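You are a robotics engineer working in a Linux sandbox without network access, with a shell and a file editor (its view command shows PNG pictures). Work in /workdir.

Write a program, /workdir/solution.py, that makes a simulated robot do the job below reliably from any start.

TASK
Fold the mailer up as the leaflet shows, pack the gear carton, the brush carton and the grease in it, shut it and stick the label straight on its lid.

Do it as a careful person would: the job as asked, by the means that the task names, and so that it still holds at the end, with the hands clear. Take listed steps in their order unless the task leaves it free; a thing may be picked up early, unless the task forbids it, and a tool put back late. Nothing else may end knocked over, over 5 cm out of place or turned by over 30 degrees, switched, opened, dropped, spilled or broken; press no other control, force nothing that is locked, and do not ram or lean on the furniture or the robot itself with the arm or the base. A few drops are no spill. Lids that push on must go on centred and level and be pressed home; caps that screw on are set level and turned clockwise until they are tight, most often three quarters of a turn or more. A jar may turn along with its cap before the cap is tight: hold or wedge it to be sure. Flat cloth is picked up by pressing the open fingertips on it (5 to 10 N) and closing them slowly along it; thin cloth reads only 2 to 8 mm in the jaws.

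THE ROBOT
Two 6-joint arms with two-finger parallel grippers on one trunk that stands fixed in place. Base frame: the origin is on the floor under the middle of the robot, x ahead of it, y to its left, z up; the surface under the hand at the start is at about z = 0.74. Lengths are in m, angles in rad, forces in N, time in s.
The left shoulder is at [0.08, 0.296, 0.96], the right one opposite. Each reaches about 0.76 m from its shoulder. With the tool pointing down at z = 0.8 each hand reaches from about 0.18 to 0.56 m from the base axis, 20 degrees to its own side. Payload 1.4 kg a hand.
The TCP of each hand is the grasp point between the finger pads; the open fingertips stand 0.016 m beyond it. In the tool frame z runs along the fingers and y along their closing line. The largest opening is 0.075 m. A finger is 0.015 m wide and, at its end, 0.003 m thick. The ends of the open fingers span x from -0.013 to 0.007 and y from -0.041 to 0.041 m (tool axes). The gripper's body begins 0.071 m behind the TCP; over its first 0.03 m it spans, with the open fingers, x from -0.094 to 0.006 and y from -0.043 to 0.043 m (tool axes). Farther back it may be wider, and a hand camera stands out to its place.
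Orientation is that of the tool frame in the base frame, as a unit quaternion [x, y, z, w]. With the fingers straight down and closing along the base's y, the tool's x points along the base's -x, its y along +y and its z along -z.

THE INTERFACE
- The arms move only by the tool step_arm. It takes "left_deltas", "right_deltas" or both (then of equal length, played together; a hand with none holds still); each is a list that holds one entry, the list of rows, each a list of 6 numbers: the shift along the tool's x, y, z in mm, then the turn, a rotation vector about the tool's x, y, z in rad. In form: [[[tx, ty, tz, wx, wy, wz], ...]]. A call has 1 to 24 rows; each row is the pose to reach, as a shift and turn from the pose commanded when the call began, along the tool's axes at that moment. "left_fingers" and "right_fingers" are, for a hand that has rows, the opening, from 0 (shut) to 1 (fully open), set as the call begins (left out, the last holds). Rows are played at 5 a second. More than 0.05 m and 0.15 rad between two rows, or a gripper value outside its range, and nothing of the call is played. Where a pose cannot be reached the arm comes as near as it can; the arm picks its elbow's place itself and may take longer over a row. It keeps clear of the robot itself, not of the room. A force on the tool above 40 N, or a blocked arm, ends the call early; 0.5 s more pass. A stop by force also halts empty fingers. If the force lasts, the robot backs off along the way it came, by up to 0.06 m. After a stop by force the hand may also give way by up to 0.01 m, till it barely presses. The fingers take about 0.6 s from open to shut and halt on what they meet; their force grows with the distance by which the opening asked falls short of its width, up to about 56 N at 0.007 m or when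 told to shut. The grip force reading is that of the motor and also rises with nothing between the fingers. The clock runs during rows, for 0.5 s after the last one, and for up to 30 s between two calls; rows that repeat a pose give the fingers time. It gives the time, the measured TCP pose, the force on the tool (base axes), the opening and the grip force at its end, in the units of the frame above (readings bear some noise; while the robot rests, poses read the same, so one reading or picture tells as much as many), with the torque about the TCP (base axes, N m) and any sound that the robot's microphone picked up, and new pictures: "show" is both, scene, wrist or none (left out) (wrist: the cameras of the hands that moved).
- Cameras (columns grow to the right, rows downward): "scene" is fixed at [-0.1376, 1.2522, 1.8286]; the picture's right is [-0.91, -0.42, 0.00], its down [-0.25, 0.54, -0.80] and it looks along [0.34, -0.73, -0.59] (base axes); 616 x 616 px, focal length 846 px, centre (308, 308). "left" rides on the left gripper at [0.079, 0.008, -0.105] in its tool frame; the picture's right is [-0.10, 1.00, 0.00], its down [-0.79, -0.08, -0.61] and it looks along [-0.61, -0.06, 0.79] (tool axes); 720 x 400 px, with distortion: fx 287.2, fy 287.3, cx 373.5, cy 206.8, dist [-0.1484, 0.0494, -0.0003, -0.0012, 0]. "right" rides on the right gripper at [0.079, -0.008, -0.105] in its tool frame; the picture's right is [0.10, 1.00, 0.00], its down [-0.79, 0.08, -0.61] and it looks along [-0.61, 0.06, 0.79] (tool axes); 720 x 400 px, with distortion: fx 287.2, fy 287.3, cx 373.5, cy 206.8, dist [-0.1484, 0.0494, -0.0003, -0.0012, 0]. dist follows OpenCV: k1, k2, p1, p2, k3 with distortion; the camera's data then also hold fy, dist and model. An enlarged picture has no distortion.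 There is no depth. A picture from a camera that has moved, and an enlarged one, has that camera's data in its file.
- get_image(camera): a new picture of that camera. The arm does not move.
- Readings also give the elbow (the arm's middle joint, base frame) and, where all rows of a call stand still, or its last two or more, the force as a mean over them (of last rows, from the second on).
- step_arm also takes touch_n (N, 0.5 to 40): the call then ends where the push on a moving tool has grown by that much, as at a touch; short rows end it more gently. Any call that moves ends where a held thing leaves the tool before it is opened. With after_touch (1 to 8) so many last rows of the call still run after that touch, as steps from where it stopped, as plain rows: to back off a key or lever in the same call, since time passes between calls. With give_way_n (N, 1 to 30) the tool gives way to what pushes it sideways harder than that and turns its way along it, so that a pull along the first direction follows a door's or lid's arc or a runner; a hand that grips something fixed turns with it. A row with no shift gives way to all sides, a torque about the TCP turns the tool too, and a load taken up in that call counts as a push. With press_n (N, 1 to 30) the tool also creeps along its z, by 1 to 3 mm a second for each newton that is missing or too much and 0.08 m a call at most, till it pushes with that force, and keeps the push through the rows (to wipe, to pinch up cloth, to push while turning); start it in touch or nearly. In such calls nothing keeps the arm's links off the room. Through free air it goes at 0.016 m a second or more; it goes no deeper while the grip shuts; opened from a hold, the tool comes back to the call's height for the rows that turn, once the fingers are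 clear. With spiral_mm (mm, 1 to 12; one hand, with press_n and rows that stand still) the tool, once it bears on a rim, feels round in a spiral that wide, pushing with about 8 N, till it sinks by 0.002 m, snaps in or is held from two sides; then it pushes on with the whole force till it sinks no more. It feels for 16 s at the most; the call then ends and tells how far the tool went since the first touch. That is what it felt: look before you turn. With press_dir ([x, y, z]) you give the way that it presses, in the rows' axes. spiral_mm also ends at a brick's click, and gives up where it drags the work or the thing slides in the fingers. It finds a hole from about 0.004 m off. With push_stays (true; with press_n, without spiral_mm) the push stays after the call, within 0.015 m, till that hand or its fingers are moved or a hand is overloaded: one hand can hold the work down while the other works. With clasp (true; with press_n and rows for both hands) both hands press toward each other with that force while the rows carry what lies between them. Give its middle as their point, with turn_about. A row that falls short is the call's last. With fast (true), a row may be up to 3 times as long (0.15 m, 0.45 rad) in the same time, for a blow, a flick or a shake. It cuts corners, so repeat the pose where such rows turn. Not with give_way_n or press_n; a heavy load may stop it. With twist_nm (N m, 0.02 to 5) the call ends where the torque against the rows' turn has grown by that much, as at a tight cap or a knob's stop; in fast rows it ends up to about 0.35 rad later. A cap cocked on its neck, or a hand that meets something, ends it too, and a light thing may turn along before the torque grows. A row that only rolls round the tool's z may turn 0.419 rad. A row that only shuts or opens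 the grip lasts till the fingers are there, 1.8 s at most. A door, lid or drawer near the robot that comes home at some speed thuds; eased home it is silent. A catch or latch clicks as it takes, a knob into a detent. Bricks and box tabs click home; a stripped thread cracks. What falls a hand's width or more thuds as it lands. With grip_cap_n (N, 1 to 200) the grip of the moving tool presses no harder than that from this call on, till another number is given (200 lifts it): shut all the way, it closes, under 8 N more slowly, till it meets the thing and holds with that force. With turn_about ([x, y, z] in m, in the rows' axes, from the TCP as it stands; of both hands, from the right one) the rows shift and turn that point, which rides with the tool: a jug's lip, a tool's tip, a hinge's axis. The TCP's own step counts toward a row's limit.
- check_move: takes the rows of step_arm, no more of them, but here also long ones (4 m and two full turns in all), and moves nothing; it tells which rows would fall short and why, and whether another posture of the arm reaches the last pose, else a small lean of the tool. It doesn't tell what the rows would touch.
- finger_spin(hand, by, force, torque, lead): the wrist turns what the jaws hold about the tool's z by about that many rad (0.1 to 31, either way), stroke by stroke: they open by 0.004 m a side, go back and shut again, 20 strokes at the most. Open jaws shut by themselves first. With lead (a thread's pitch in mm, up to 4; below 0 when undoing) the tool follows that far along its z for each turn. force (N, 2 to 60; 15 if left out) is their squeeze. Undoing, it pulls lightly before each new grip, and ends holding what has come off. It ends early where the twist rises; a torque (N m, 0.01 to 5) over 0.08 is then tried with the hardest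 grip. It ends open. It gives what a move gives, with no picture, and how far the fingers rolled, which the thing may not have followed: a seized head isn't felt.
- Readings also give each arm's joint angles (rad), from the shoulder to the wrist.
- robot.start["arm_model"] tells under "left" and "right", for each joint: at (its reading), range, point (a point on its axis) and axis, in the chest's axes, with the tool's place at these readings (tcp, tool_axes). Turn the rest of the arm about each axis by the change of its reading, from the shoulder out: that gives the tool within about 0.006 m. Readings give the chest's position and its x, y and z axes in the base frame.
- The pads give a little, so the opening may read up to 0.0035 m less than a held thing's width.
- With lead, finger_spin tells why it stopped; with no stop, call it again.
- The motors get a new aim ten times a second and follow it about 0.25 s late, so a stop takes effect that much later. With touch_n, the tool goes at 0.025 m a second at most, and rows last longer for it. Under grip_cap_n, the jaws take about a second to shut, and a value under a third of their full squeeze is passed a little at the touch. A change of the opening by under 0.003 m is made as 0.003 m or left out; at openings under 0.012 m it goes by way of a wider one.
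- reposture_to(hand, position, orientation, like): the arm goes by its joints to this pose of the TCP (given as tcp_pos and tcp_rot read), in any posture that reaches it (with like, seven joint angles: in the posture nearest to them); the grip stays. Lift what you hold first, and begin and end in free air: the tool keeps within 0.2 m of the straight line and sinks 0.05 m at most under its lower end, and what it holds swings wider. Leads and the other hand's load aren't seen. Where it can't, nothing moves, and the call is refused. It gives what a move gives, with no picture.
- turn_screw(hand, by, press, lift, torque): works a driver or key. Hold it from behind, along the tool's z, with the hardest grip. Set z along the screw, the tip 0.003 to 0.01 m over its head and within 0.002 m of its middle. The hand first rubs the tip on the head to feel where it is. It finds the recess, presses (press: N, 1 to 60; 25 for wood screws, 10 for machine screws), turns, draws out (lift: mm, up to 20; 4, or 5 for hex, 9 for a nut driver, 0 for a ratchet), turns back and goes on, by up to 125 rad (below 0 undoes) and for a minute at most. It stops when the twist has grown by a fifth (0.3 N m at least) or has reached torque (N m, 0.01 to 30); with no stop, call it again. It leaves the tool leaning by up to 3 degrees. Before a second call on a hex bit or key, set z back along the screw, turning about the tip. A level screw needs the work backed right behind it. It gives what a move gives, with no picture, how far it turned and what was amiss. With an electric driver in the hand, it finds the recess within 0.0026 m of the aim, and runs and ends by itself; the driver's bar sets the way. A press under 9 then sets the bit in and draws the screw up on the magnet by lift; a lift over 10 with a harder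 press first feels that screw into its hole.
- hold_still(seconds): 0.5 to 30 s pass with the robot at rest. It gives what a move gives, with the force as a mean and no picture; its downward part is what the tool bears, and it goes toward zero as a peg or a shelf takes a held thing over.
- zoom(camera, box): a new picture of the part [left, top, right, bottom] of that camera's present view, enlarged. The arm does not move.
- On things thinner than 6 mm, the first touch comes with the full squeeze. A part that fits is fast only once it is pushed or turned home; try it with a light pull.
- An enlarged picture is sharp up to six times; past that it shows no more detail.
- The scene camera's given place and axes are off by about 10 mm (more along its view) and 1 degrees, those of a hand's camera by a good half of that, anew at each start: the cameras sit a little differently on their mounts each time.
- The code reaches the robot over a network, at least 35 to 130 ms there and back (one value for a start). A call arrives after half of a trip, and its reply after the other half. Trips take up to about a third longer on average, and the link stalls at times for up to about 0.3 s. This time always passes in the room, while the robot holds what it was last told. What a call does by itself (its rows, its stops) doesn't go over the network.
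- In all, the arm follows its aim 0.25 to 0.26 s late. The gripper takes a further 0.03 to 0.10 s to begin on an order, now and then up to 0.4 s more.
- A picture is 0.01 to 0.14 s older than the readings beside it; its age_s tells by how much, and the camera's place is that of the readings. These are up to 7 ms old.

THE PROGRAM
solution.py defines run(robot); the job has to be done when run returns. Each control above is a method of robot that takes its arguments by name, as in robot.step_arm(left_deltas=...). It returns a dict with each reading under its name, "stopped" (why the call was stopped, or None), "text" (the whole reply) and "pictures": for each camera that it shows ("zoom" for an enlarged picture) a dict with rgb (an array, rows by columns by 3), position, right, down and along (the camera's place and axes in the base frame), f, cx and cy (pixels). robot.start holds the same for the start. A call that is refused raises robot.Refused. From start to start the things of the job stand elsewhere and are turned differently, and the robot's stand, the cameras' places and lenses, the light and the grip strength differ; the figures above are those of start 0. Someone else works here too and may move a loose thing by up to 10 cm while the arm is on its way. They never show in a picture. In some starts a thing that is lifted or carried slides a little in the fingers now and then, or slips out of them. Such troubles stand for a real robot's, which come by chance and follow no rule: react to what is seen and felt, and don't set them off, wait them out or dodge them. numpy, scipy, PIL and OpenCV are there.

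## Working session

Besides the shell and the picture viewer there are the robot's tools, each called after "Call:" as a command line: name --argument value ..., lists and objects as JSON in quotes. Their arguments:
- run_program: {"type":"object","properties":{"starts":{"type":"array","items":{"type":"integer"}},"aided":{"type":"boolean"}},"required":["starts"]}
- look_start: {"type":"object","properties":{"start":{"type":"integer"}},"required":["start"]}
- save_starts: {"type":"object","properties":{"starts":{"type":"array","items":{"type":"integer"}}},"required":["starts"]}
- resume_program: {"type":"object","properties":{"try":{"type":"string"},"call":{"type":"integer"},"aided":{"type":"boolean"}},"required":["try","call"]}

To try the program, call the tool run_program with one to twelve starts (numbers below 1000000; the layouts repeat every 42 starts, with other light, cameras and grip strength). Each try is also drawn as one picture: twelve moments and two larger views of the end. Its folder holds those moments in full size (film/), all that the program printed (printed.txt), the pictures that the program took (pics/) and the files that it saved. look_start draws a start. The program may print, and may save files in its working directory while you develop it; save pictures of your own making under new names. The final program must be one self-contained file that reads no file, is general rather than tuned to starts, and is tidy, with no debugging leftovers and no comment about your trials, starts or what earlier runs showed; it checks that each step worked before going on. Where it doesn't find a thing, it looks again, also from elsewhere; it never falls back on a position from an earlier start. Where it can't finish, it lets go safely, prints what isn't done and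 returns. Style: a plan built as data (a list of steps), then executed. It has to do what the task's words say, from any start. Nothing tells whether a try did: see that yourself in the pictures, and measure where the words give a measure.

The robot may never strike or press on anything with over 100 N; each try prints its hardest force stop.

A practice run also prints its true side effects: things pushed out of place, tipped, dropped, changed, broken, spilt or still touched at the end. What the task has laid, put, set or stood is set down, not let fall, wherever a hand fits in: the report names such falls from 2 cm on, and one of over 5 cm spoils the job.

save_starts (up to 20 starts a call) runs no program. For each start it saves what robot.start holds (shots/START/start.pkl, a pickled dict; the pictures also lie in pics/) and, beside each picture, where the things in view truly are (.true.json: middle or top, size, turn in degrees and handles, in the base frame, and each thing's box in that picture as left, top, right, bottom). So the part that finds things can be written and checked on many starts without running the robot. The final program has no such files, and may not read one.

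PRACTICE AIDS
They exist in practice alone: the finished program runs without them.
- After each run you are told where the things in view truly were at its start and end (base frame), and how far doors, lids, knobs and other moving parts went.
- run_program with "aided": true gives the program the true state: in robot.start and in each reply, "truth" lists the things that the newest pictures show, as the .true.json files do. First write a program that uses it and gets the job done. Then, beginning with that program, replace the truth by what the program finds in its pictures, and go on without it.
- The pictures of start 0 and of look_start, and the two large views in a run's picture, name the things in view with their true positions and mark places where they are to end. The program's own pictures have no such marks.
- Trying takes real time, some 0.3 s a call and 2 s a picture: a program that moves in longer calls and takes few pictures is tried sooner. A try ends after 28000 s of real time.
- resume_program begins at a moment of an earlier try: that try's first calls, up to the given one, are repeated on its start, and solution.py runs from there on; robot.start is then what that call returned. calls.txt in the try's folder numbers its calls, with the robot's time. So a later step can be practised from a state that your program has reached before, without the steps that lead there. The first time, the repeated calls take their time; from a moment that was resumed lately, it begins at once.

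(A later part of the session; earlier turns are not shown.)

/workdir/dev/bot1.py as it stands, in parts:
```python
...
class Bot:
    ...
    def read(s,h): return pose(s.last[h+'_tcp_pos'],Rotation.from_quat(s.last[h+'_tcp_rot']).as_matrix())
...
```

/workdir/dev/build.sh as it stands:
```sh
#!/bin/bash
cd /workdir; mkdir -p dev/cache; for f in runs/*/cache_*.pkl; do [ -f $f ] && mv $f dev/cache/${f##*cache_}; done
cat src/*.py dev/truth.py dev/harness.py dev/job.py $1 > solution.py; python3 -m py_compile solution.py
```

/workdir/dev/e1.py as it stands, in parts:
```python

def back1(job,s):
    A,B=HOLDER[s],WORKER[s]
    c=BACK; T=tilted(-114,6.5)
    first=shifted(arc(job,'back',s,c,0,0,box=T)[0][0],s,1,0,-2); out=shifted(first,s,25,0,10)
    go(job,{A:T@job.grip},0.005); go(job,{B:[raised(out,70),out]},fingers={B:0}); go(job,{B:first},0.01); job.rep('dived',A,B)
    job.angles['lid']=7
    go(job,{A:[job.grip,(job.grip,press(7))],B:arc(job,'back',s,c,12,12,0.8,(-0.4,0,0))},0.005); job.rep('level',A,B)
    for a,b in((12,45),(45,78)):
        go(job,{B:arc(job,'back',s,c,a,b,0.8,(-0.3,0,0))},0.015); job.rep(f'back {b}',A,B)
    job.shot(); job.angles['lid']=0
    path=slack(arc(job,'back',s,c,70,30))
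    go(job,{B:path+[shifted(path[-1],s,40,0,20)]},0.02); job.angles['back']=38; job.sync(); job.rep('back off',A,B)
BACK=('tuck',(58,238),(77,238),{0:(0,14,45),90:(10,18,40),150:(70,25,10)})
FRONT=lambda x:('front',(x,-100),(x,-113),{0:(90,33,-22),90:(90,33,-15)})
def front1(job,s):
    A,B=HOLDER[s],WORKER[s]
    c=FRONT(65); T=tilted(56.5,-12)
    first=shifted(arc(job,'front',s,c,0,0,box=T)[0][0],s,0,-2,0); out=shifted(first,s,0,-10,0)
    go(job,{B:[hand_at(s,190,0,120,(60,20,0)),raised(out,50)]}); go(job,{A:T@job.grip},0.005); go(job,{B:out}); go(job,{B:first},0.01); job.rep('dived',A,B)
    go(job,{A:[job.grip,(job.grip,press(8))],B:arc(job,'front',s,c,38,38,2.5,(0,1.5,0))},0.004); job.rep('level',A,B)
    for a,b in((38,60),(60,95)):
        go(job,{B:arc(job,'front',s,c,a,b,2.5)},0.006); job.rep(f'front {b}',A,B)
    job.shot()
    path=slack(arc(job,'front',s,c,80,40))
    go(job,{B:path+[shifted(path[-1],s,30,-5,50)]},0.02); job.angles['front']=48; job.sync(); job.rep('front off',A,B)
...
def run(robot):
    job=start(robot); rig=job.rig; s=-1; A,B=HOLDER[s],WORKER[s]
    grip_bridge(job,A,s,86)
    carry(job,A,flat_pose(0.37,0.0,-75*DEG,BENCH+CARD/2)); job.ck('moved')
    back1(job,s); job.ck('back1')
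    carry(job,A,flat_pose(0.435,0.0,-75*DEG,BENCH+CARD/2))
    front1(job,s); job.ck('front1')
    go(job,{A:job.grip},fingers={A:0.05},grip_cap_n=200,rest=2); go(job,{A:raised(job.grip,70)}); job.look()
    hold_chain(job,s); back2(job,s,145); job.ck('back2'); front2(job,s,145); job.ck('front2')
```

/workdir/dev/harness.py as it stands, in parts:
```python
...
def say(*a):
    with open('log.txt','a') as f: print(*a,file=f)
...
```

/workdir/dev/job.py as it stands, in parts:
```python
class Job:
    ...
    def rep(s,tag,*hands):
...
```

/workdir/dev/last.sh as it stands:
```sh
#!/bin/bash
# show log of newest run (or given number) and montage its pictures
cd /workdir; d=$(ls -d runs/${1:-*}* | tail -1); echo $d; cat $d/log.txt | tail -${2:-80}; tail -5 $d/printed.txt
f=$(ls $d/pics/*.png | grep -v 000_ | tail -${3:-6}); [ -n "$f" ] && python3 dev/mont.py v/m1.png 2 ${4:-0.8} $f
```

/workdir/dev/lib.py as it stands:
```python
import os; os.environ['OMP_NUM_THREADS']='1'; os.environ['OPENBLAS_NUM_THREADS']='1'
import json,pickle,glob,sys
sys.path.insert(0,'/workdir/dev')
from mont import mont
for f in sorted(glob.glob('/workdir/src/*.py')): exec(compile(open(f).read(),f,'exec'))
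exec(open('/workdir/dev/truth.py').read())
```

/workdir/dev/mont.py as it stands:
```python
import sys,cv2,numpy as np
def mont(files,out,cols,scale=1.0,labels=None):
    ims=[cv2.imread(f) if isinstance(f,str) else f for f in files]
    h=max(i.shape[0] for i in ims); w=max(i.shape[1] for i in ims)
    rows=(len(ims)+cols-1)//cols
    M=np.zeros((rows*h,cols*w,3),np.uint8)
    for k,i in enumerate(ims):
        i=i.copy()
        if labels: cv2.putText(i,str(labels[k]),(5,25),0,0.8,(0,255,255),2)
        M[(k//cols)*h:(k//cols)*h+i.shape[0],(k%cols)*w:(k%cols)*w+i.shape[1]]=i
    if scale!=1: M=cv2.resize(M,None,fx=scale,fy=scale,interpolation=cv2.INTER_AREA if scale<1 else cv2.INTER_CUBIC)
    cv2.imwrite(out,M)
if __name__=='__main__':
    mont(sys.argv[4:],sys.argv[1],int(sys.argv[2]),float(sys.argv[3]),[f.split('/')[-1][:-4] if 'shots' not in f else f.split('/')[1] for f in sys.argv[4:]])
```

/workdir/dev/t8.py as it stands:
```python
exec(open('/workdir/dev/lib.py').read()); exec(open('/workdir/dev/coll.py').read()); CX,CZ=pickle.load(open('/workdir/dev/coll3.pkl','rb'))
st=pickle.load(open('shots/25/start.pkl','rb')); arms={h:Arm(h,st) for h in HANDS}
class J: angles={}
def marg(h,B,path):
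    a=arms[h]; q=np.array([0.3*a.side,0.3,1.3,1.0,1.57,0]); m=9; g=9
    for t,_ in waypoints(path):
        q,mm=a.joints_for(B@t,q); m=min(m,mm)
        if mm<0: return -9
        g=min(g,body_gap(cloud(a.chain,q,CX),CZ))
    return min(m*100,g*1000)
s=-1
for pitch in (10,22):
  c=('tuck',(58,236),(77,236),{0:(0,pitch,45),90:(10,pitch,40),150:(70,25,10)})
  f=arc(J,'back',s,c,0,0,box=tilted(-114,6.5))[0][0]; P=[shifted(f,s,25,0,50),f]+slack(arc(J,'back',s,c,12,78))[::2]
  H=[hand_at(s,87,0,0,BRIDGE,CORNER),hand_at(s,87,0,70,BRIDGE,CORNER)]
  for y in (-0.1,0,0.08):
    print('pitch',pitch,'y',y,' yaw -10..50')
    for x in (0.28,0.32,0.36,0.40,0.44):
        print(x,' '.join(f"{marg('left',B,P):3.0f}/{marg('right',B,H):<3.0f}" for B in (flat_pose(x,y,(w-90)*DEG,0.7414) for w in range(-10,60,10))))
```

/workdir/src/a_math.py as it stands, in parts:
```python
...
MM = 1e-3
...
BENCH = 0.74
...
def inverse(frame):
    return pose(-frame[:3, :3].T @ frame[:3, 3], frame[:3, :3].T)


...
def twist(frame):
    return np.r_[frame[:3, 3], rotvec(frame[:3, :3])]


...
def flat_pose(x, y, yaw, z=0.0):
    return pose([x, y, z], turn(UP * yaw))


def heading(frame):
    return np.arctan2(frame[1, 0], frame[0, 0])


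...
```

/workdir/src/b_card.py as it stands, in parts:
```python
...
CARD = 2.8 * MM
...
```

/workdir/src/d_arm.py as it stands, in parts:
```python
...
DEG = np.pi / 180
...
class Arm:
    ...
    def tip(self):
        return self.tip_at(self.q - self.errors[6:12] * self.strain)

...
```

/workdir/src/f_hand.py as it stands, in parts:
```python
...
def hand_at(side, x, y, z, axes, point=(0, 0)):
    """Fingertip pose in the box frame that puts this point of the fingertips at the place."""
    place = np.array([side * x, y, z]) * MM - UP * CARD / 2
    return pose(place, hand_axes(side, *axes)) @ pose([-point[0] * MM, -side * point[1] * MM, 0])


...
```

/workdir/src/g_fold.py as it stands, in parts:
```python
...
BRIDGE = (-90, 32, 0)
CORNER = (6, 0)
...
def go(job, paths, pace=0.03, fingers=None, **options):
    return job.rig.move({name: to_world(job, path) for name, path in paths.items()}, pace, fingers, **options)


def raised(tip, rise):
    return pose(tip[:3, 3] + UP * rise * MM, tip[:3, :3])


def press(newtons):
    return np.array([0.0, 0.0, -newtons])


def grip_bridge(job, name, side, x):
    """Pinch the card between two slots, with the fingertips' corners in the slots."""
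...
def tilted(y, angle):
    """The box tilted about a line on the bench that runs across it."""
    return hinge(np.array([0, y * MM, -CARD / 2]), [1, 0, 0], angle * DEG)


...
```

View /workdir/v/m1.png

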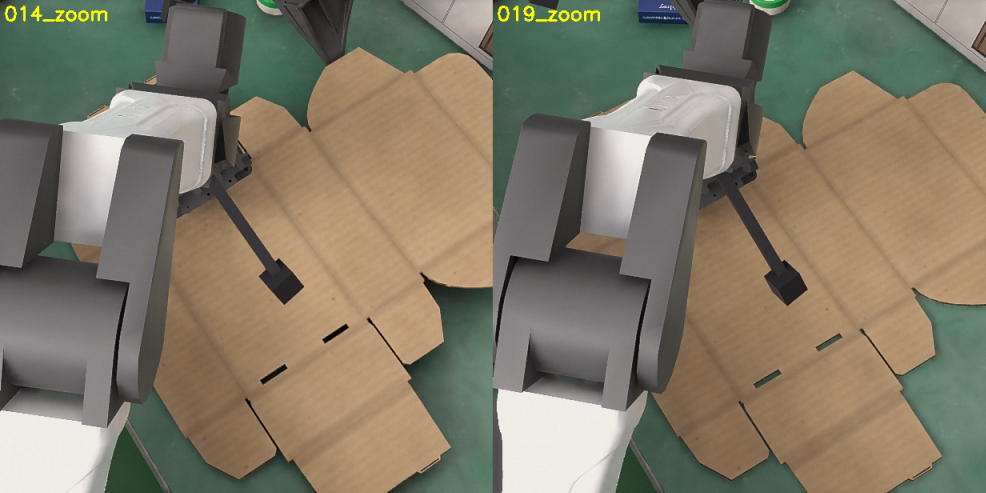

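```bash
cd /workdir; python3 - <<'E'
s=open('dev/e1.py').read()
s=s.replace("grip_bridge(job,A,s,86)","grip_bridge(job,A,s,-86)")
s=s.replace("""c=BACK; T=tilted(-114,6.5)
""","""c=BACK; go(job,{A:tilted(-114,6.5)@job.grip},0.005); T=inverse(job.box)@job.rig.arms[A].tip@inverse(job.grip); say((twist(T)/[MM,MM,MM,DEG,DEG,DEG]).round(1))
""").replace("""    go(job,{A:T@job.grip},0.005); go(job,{B:[raised(out,70),out]}""","""    go(job,{B:[raised(out,70),out]}""")
s=s.replace("0.8,(-0.4,0,0))},0.005); job.rep('level',A,B)","0.8,(-1.3,0,0))},0.005); follow(job,A); job.rep('level',A,B)").replace("(-0.3,0,0)","(-1.2,0,0)").replace("for a,b in((12,45),(45,78))","for a,b in((12,25),(25,45),(45,85))")
s=s.replace("{0:(0,14,45),90:(10,18,40)","{0:(0,14,50),90:(10,18,42)")
s=s.replace("""c=FRONT(65); T=tilted(56.5,-12)
""","""c=FRONT(22); go(job,{A:tilted(56.5,-12)@job.grip},0.005); T=inverse(job.box)@job.rig.arms[A].tip@inverse(job.grip); say((twist(T)/[MM,MM,MM,DEG,DEG,DEG]).round(1))
""").replace(" go(job,{A:T@job.grip},0.005); go(job,{B:out})"," go(job,{B:out})").replace("press(8)","press(14)").replace("press(7)","press(10)").replace("0.004); job.rep('level',A,B)","0.004); follow(job,A); job.rep('level',A,B)")
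s=s.replace("def back1","""def follow(job,name):
    f=job.rig.arms[name].tip@inverse(job.grip); job.box=flat_pose(*f[:2,3],heading(f),BENCH+CARD/2)
def back1""")
open('dev/e1.py','w').write(s)
E
sed -i 's#^f=$(ls#rm -f v/m1.png; f=$(ls#' dev/last.sh; dev/build.sh dev/e1.py && python3 dev/dry.py 25
```

```text
bridge joint l=23 joint r=16 R:floor=-1 R:right outer=5
pinched R:floor=-1 R:right outer=5
moved R:floor=-1 R:right outer=-1
## ck moved call 6 t 13.4
[ 0.  -0.9 12.9  6.5 -0.  -0. ]
dived R:floor=1 R:right outer=7
level L:lid=9 L:tuck=4 R:floor=-1 R:right outer=5
back 25 
back 45 
back 85 
back off 
## ck back1 call 15 t 33.2
moved R:floor=-1 R:right outer=-1 R:back=1 R:right back ear=-1
[  0.    1.5  11.7 -12.   -0.   -0. ]
dived joint r=14 body l=6 R:floor=-1 R:right outer=5
level joint r=24 body l=19 R:floor=-1 R:right outer=5
front 60 
front 95 
front off body l=20
## ck front1 call 25 t 54.90000000000001
chain joint r=24 body l=24 R:floor=-1 R:right outer=3 R:right inner=0
back 75 L:tuck=-1 L:lid=10
back 110 
back 145 
peak 
back off 
## ck back2 call 37 t 84.30000000000003
front 90 L:front=-1
front 145 
peak 
front off L:front=7
## ck front2 call 43 t 96.10000000000001

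dry ok: calls 37 pics 4 t 96
```

Call:
run_program --starts '[25]' --aided true

```text
start 25: the program crashed; ended at 58 s after 23 calls; force stops 0; side effects: sp box is still touched; picture: runs/028_start25/film.png
truly, at the start (base frame, m): mailer middle [0.378, 0.029, 0.741], turned -98.0 degrees; gear carton middle [0.332, 0.429, 0.75], turned 99.0 degrees; mailer inside top [0.382, 0.028, 0.743], turned -98.0 degrees; brush carton middle [0.478, 0.304, 0.749], turned 145.0 degrees; grease middle [0.57, 0.261, 0.75], turned 3.0 degrees; label middle [0.486, -0.283, 0.815], turned -114.0 degrees; label feeder middle [0.525, -0.3, 0.777], turned -114.0 degrees; mailer right inner wall middle [0.351, -0.156, 0.741], turned to 0.0 degrees (shut 90.0, open 0.0); mailer right wall top middle [0.356, -0.124, 0.741], turned to 0.0 degrees (shut 90.0, open 0.0); mailer right outer wall middle [0.361, -0.092, 0.741], turned to -0.0 degrees (shut 90.0, open 0.0); mailer right front ear middle [0.278, -0.072, 0.741], turned to -0.0 degrees (shut 90.0, open 0.0); mailer right back ear middle [0.445, -0.097, 0.741], turned to 0.0 degrees (shut 90.0, open 0.0); mailer left inner wall middle [0.405, 0.214, 0.741], turned to 0.0 degrees (shut 90.0, open 0.0); mailer right lid wing middle [0.532, -0.098, 0.741], turned to 0.0 degrees (shut 90.0, open 0.0)
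truly, at the end (base frame, m): mailer middle [0.454, -0.004, 0.741], turned -74.0 degrees; gear carton middle [0.332, 0.429, 0.75], turned 99.0 degrees; mailer inside top [0.458, -0.003, 0.743], turned -74.0 degrees; brush carton middle [0.478, 0.304, 0.749], turned 145.0 degrees; grease middle [0.57, 0.261, 0.75], turned 3.0 degrees; label middle [0.486, -0.283, 0.815], turned -114.0 degrees; mailer right outer wall middle [0.488, -0.122, 0.742], turned to 0.5 degrees (shut 90.0, open 0.0); mailer front wall middle [0.372, -0.028, 0.742], turned to 1.0 degrees (shut 90.0, open 0.0); mailer right wall top middle [0.497, -0.153, 0.742], turned to 0.3 degrees (shut 90.0, open 0.0); mailer right front ear middle [0.405, -0.138, 0.742], turned to 1.1 degrees (shut 90.0, open 0.0); mailer left front ear middle [0.341, 0.083, 0.742], turned to 0.5 degrees (shut 90.0, open 0.0); mailer right back ear middle [0.563, -0.092, 0.755], turned to -0.4 degrees (shut 90.0, open 0.0); mailer right inner wall middle [0.505, -0.184, 0.743], turned to 0.2 degrees (shut 90.0, open 0.0); mailer back wall middle [0.532, 0.018, 0.756], turned to 30.6 degrees (shut 90.0, open 0.0); mailer left outer wall middle [0.42, 0.113, 0.742], turned to 0.3 degrees (shut 90.0, open 0.0); mailer left wall top middle [0.411, 0.144, 0.742], turned to 0.1 degrees (shut 90.0, open 0.0)
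truly, parts that move: mailer right inner wall turns from 90 (shut) to 0 (open) degrees: 0 at the start, 0 to 0.2 on the way, 0.2 at the end; mailer right wall top turns from 90 (shut) to 0 (open) degrees: 0 at the start, 0 to 0.3 on the way, 0.3 at the end; mailer right outer wall turns from 90 (shut) to 0 (open) degrees: -0 at the start, -0 to 3 on the way, 0.5 at the end; mailer right front ear turns from 90 (shut) to 0 (open) degrees: -0 at the start, -0 to 2.7 on the way, 1.1 at the end; mailer right back ear turns from 90 (shut) to 0 (open) degrees: 0 at the start, -3.4 to 0.4 on the way, -0.4 at the end; mailer left inner wall turns from 90 (shut) to 0 (open) degrees: 0 at the start, 0 to 0 on the way, 0 at the end; mailer right lid wing turns from 90 (shut) to 0 (open) degrees: 0 at the start, 0 to 0.1 on the way, 0.1 at the end; mailer left front ear turns from 90 (shut) to 0 (open) degrees: -0 at the start, -0 to 0.5 on the way, 0.5 at the end
Traceback (most recent call last):
  File "solution.py", line 1074, in run
    front1(job,s); job.ck('front1')
    ~~~~~~^^^^^^^
  File "solution.py", line 1039, in front1
    go(job,{A:[job.grip,(job.grip,press(14))],B:arc(job,'front',s,c,38,38,2.5,(0,1.5,0))},0.004); follow(job,A); job.rep('level',A,B)
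    ~~^^^^^^^^^^^^^^^^^^^^^^^^^^^^^^^^^^^^^^^^^^^^^^^^^^^^^^^^^^^^^^^^^^^^^^^^^^^^^^^^^^^^^^^^^^
  File "solution.py", line 807, in go
    return job.rig.move({name: to_world(job, path) for name, path in paths.items()}, pace, fingers, **options)
           ~~~~~~~~~~~~^^^^^^^^^^^^^^^^^^^^^^^^^^^^^^^^^^^^^^^^^^^^^^^^^^^^^^^^^^^^^^^^^^^^^^^^^^^^^^^^^^^^^^^
  File "solution.py", line 618, in move
    raise Failed(reply["stopped"] or "a hand fell short of its path")
<run_path>.Failed: stopped in row 13 (right hand): the held thing left the tool; the commanded pose is now the measured one
```

```bash
cd /workdir; dev/last.sh | cut -c1-260
```

```text
runs/028_start25
bridge R [82.4 -2.2  5. ] miss [-2.2  2.2  0.2] F [-0.3  0.  -6.2] w 55.1 | box [ 0. -0. -0.] 0.741 0 
bridge R [78.6  1.4  4. ] miss [-0.7  0.8  1.2] F [ 0.4 -0.2 -5. ] w 54.8 | box [ 0. -0. -0.] 0.741 0 
bridge R [80.4 -1.3  3.5] miss [-1.   2.1  1.7] F [ 0.1  0.1 -5.4] w 55.1 | box [ 0.1 -0.2 -0. ] 0.741 0 
pinched R [80.   0.2  3.2] miss [-0.6  0.6  2. ] F [ 0.6 -0.2 -4.5] w 34.0 | box [ 0.1 -0.4  0.2] 0.741 0 
moved R [80.5 -2.5  3.6] miss [-0.4  2.5  0.1] F [-0.  -0.2  0.7] w 34.0 | box [ 1.1 -2.8 -0.2] 0.742 0 
## ck moved call 8 t 20.0
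[ 2.5 -3.6  9.5  5.7 -0.5 -0.2]
dived R [82.5 -4.4 13.6] miss [-2.4  3.2  3. ] F [-0.2  0.2  0.7] w 34.0 L [-63.5 235.2  14.6] miss [ 1.5  0.3 -1.8] F [ 1.3  0.6 -0.8] w 0.0 | box [ 3.6 -4.3 -0.5] 0.752 6 front=1.3
level R [80.1 -0.   3.9] miss [-2.7 -2.9 -0.3] F [ -0.3  -0.2 -10.2] w 34.0 L [-68.4 234.   32.5] miss [-0.6 -0.9  0.8] F [ 0.5 -0.7  1.1] w 0.0 | box [ 0. -0.  0.] 0.742 0 lid=6.7 back=9.2 front=1.3
back 25 R [80.2  0.   3.8] miss [-2.9 -3.  -0.1] F [-0.2 -0.4 -9.9] w 34.0 L [-64.1 224.   67.1] miss [-0.5  1.7  5.2] F [ 0.5 -0.6  1.9] w 0.0 | box [ 0.7  0.8 -0.6] 0.744 2 ro=1.8 rfe=1.6 lid=10.9 back=17.5 front=1.3
back 45 R [80.2  0.   3.8] miss [-2.9 -3.  -0.1] F [-0.2 -0.4 -9.9] w 34.0 L [-66.5 190.8 122.2] miss [ 1.3 -0.1  4.1] F [ 0.5 -1.2  1.4] w 0.0 | box [ 0.7  0.8 -0.6] 0.746 3 ro=2.9 rfe=2.7 lid=10.7 back=35.7 front=1.3
back 85 R [80.2 -0.1  3.8] miss [-2.8 -2.9 -0.1] F [ -0.2  -0.3 -10. ] w 34.0 L [-64.7  72.2 184. ] miss [ 0.1 -1.8 -1. ] F [ 1.6 -0.8 -0.4] w 0.0 | box [ 0.6  0.9 -0.7] 0.746 3 ro=3.0 rbe=-3.4 rfe=2.7 back=81.1 lid=10.1
back off R [80.2 -0.1  3.7] miss [-2.8 -2.9 -0. ] F [ -0.2  -0.3 -10. ] w 34.0 L [-104.7  224.1   91.5] miss [0.1 0.8 1.2] F [ 0.1  0.3 -0.2] w 0.0 | box [ 0.7  0.8 -0.6] 0.745 2 ro=2.5 rfe=2.0 back=34.5 front=1.3 lid=0.7
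## ck back1 call 17 t 41.5
moved R [ 78.2 -16.4   8.4] miss [ 1.9 16.3 -4.8] F [-0.8  1.8 -1.9] w 34.0 | box [ -2.6 -18.2   0.3] 0.749 4 ro=0.9 lw=0.9 rfe=1.4 back=39.8 front=1.3
[  3.   -7.7   8.  -13.7  -1.    0.8]
dived R [81.6  1.7 14.8] miss [-1.5  0.3  0.5] F [-0.4  0.1 -0. ] w 34.0 L [ -15.9 -118.3   18.5] miss [-1.5 -2.   0.2] F [-1.1 -0.9  1.9] w 0.0 | box [ 1.2 -4.9  1.1] 0.753 12 ro=0.8 front=1.3 rfe=1.3 back=31.7 lo=1.0
    return job.rig.move({name: to_world(job, path) for name, path in paths.items()}, pace, fingers, **options)
           ~~~~~~~~~~~~^^^^^^^^^^^^^^^^^^^^^^^^^^^^^^^^^^^^^^^^^^^^^^^^^^^^^^^^^^^^^^^^^^^^^^^^^^^^^^^^^^^^^^^
  File "solution.py", line 618, in move
    raise Failed(reply["stopped"] or "a hand fell short of its path")
<run_path>.Failed: stopped in row 13 (right hand): the held thing left the tool; the commanded pose is now the measured one
```

```bash
cd /workdir; python3 - <<'E'
s=open('dev/t8.py').read()
s=s[:s.index('s=-1')]+'''s=-1
g=hand_at(s,-85,0,0,BRIDGE,CORNER)
for name,H in (('back30',[raised(g,60),g]+[tilted(56.5,-a)@g for a in (15,30)]),('front50',[raised(g,60),g]+[tilted(-56.5,a)@g for a in (25,50)])):
    print(name,' yaw -10..50')
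    for x in (0.28,0.32,0.36,0.40,0.44):
        print(x,'  |  '.join(' '.join(f"{marg('right',B,H):3.0f}" for B in (flat_pose(x,y,(w-90)*DEG,0.7414) for w in range(-10,60,10))) for y in (-0.1,0,0.08)))
'''
open('dev/t8.py','w').write(s)
E
python3 dev/t8.py
```

```text
back30  yaw -10..50
0.28   7  27  36  29  16   2  -9  |    7  27  36  32  12  -9  -9  |    7  27  36  28  -9  -9  -9
0.32  45  47  30  15   1  -9  -9  |   45  61  37  15  -9  -9  -9  |   45  67  38   6  -9  -9  -9
0.36  54  34  16  -9  -9  -9  -9  |   72  46  20  -9  -9  -9  -9  |   78  50  15  -9  -9  -9  -9
0.4  41  19  -9  -9  -9  -9  -9  |   57  28  -9  -9  -9  -9  -9  |   63  27  -9  -9  -9  -9  -9
0.44  26  -9  -9  -9  -9  -9  -9  |   39   0  -9  -9  -9  -9  -9  |   42  -9  -9  -9  -9  -9  -9
front50  yaw -10..50
0.28  -9  -9  -9  -9  -9  -9  -9  |  -27 -53  -9 -60 -46 -13  -9  |   -8  -8  -6  -4  -1   3  22
0.32  -9  -9  -9 -59  -9  -9  -9  |  -20 -38 -43 -33 -10  20  -9  |   -8  -7  -5  -3  12  32  21
0.36  -9  -9 -55 -21  -9  -9  -9  |   -8 -15 -14   1  28  14  -9  |   -8  -7  -4  15  24  38  10
0.4 -47 -38 -16  19  -9  -9  -9  |   -7   8  15  26  34  10  -9  |   -8   9  13  17  27  14  -9
0.44 -11   1  24  22  -9  -9  -9  |   15  13  17  29  29  -9  -9  |   20  14  13  19  18  -9  -9
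```

```bash
cd /workdir && ls && wc -l src/* dev/* 2>/dev/null | tail -60 && cat src/a_math.py src/b_card.py
```

```text
__pycache__
dev
pics
runs
shots
solution.py
src
start0
v
    108 src/a_math.py
    102 src/b_card.py
    153 src/c_view.py
    268 src/d_arm.py
    114 src/e_calib.py
     47 src/f_hand.py
     87 src/g_fold.py
     30 dev/base0.py
     38 dev/bot1.py
      3 dev/build.sh
      0 dev/cache
    604 dev/cal1.pkl
     17 dev/calx.pkl
   1868 dev/coll.pkl
     23 dev/coll.py
    295 dev/coll2.pkl
      2 dev/coll3.pkl
     66 dev/dry.py
     60 dev/e1.py
     25 dev/e2.py
     18 dev/geo.py
     65 dev/harness.py
     46 dev/job.py
     37 dev/k0.py
      4 dev/last.sh
     17 dev/lay.py
      6 dev/lib.py
     26 dev/lib0.py
     14 dev/mont.py
     13 dev/outl.py
     24 dev/rect.py
     10 dev/survey.py
     13 dev/t1.py
     24 dev/t2.py
     84 dev/t3.py
     10 dev/t4.py
     14 dev/t5.py
     15 dev/t6.py
     20 dev/t7.py
     16 dev/t8.py
     15 dev/t9.py
     26 dev/truth.py
     96 dev/vis0.py
   4523 total
import time

import cv2
import numpy as np
from scipy.spatial.transform import Rotation

MM = 1e-3
HANDS = ("left", "right")
UP = np.array([0.0, 0.0, 1.0])
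BENCH = 0.74


# ---------------------------------------------------------------- poses

def turn(vector):
    """Rotation matrix of a rotation vector."""
    return cv2.Rodrigues(np.asarray(vector, float))[0]


def rotvec(matrix):
    return Rotation.from_matrix(matrix).as_rotvec()


def pose(position=(0, 0, 0), rotation=None):
    out = np.eye(4)
    out[:3, 3] = position
    if rotation is not None:
        out[:3, :3] = rotation
    return out


def inverse(frame):
    return pose(-frame[:3, :3].T @ frame[:3, 3], frame[:3, :3].T)


def apply(frame, points):
    return np.asarray(points, float) @ frame[:3, :3].T + frame[:3, 3]


def nudge(six):
    """Pose made of a shift and a rotation vector."""
    return pose(six[:3], turn(six[3:]))


def twist(frame):
    return np.r_[frame[:3, 3], rotvec(frame[:3, :3])]


def hinge(point, axis, angle):
    rotation = turn(np.asarray(axis, float) * angle)
    return pose(point - rotation @ point, rotation)


def blend(a, b, share):
    step = rotvec(a[:3, :3].T @ b[:3, :3])
    return pose(a[:3, 3] + share * (b[:3, 3] - a[:3, 3]), a[:3, :3] @ turn(step * share))


def unit(vector):
    vector = np.asarray(vector, float)
    return vector / np.linalg.norm(vector, axis=-1, keepdims=True)


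def flat_pose(x, y, yaw, z=0.0):
    return pose([x, y, z], turn(UP * yaw))


def heading(frame):
    return np.arctan2(frame[1, 0], frame[0, 0])


def wrap(angle, period=2 * np.pi):
    return (angle + period / 2) % period - period / 2


class Chain:
    """Kinematics of one arm in the base frame."""

    def __init__(self, model, chest):
        self.used = [k for k, axis in enumerate(model["axis"]) if np.any(axis)]
        self.axis = unit(np.array(model["axis"])[self.used] @ chest[:3, :3].T)
        self.point = apply(chest, np.array(model["point"])[self.used])
        self.at = np.array(model["at"])[self.used]
        self.low, self.high = np.array(model["range"])[self.used].T
        u, _, vt = np.linalg.svd(np.array(model["tool_axes"]).T)
        self.tool = chest @ pose(model["tcp"], u @ vt)

    def forward(self, q):
        """Tool pose, and a point on and the direction of each joint's axis."""
        frame, points, axes = np.eye(4), [], []
        for point, axis, angle in zip(self.point, self.axis, q - self.at):
            points.append(apply(frame, point))
            axes.append(frame[:3, :3] @ axis)
            frame = frame @ hinge(point, axis, angle)
        return frame @ self.tool, np.array(points), np.array(axes)

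    def solve(self, target, q):
        """Joint angles near q for a tool pose, and their distance from the joints' ends."""
        q = np.array(q, float)
        for _ in range(40):
            tool, points, axes = self.forward(q)
            error = np.r_[target[:3, 3] - tool[:3, 3], 0.2 * rotvec(target[:3, :3] @ tool[:3, :3].T)]
            if np.linalg.norm(error) < 2e-5:
                return q, min((q - self.low).min(), (self.high - q).min())
            jacobian = np.vstack([np.cross(axes, tool[:3, 3] - points).T, 0.2 * axes.T])
            step = np.linalg.solve(jacobian.T @ jacobian + 1e-5 * np.eye(6), jacobian.T @ error)
            q += step * min(1.0, 0.4 / np.abs(step).max())
        return q, -1.0


# ---------------------------------------------------------------- the mailer's cutting pattern
# Box frame: x to the box's right, y from its front to its back, z up, origin in the middle of the floor panel.

CARD = 2.8 * MM
HALF_LENGTH, HALF_DEPTH, WALL = 93.2, 56.5, 58.0


def _mirror(points, sx=1, sy=1):
    points = [(sx * x, sy * y) for x, y in points]
    return points if sx * sy > 0 else points[::-1]


def _symmetric(right_half):
    return right_half + _mirror(right_half, sx=-1)


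def _pattern():
    """name: (parent, point on the crease, crease axis, outline), in mm, outlines anticlockwise."""
    notch = [(9.3 * np.sin(a), -113.9 + 9.3 * np.cos(a)) for a in np.linspace(0.15, np.pi / 2, 5)]
    ear = [(90, 59.4), (136.8, 59.4), (141, 63.6), (141, 96.4), (116.6, 110.3), (90, 112)]
    outer = [(93.2, -56.5), (97.5, -57.5), (151.3, -57.5), (151.3, 57.5), (97.5, 57.5), (93.2, 56.5)]
    top = [(151.3, -53.5), (158.1, -53.2), (158.1, 53.2), (151.3, 53.5)]
    tabs = [(212.3, -50.5), (212.3, -40.2), (215.2, -38.5), (215.2, -20.5), (212.3, -18.6)]
    inner = [(158.1, -53.2)] + tabs + _mirror(tabs, sy=-1) + [(158.1, 53.2)]
    wing = [(82.2, 117.1), (89.2, 118.2), (97.9, 122), (106.3, 128.4), (114.5, 137.8), (122.6, 149.2),
            (130.5, 163.1), (130.5, 199.9), (82.2, 217.3)]
    tuck = [(77.2, 224.2), (77.2, 253.2), (75.8, 261.9), (70.8, 269.4), (63.7, 274.1), (54.5, 275.5)]
    panels = {
        "floor": (None, None, None, _symmetric([(93.2, -56.5), (93.2, 56.5)])),
        "front": ("floor", (0, -56.5), (-1, 0), _symmetric(notch + [(90, -113.9), (90, -56.5)])),
        "back": ("floor", (0, 56.5), (1, 0), _symmetric([(90, 56.5), (90, 114.5)])),
        "lid": ("back", (0, 114.5), (1, 0), _symmetric([(82.2, 114.5), (82.2, 224.2)])),
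        "tuck": ("lid", (0, 224.2), (1, 0), _symmetric(tuck)),
    }
    for s, side in ((1, "right"), (-1, "left")):
        axis = (0, -s)
        panels[side + " front ear"] = ("front", (90 * s, 0), axis, _mirror(ear, s, -1))
        panels[side + " back ear"] = ("back", (90 * s, 0), axis, _mirror(ear, s))
        panels[side + " outer"] = ("floor", (93.2 * s, 0), axis, _mirror(outer, s))
        panels[side + " top"] = (side + " outer", (151.3 * s, 0), axis, _mirror(top, s))
        panels[side + " inner"] = (side + " top", (158.1 * s, 0), axis, _mirror(inner, s))
        panels[side + " wing"] = ("lid", (82.2 * s, 0), axis, _mirror(wing, s))
    return panels


PANELS = _pattern()
CREASES = [name for name in PANELS if name != "floor"]
SLOTS = [_mirror([(83.8, 17.8), (88.3, 17.8), (88.3, 41.3), (83.8, 41.3)], sx, sy)
         for sx in (1, -1) for sy in (1, -1)]


def panel_frames(angles):
    """For crease angles in degrees: each panel's map from the flat pattern to the box frame."""
    frames = {"floor": np.eye(4)}
    for name in CREASES:
        parent, point, axis, _ = PANELS[name]
        fold = hinge(np.r_[point, 0] * MM, np.r_[axis, 0], np.radians(angles.get(name, 0.0)))
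        frames[name] = frames[parent] @ fold
    return frames


def _inside(outline, points):
    """Which of these 2-D points lie within the polygon."""
    a = np.asarray(outline, float)
    b = np.roll(a, -1, 0)
    x, y = points[:, :1], points[:, 1:2]
    rise = np.where(b[:, 1] == a[:, 1], 1e-9, b[:, 1] - a[:, 1])
    crossing = ((a[:, 1] > y) != (b[:, 1] > y)) & (x < a[:, 0] + (y - a[:, 1]) * (b[:, 0] - a[:, 0]) / rise)
    return crossing.sum(1) % 2 == 1


def _edge_samples(outline, spacing):
    """Points along a polygon and their outward normals."""
    a = np.asarray(outline, float)
    points, normals = [], []
    for p, q in zip(a, np.roll(a, -1, 0)):
        count = int(np.linalg.norm(q - p) / spacing)
        for k in range(count):
            points.append(p + (q - p) * (k + 0.5) / count)
            normals.append(unit([q[1] - p[1], p[0] - q[0]]))
    return np.reshape(points, (-1, 2)), np.reshape(normals, (-1, 2))


def _blank_rim(spacing=4.0):
    """The flat blank's free edges, slots included, on its upper face."""
    points, normals = [], []
    for *_, outline in PANELS.values():
        p, n = _edge_samples(outline, spacing)
        free = ~np.any([_inside(other[3], p + gap * n) for other in PANELS.values() for gap in (1, 4, 7)], 0)
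        points.append(p[free])
        normals.append(n[free])
    for slot in SLOTS:
        p, n = _edge_samples(slot, spacing)
        points.append(p)
        normals.append(-n)
    points, normals = np.vstack(points), np.vstack(normals)
    return np.c_[points * MM, np.full(len(points), CARD / 2)], np.c_[normals, np.zeros(len(points))]


RIM_POINTS, RIM_NORMALS = _blank_rim()
```

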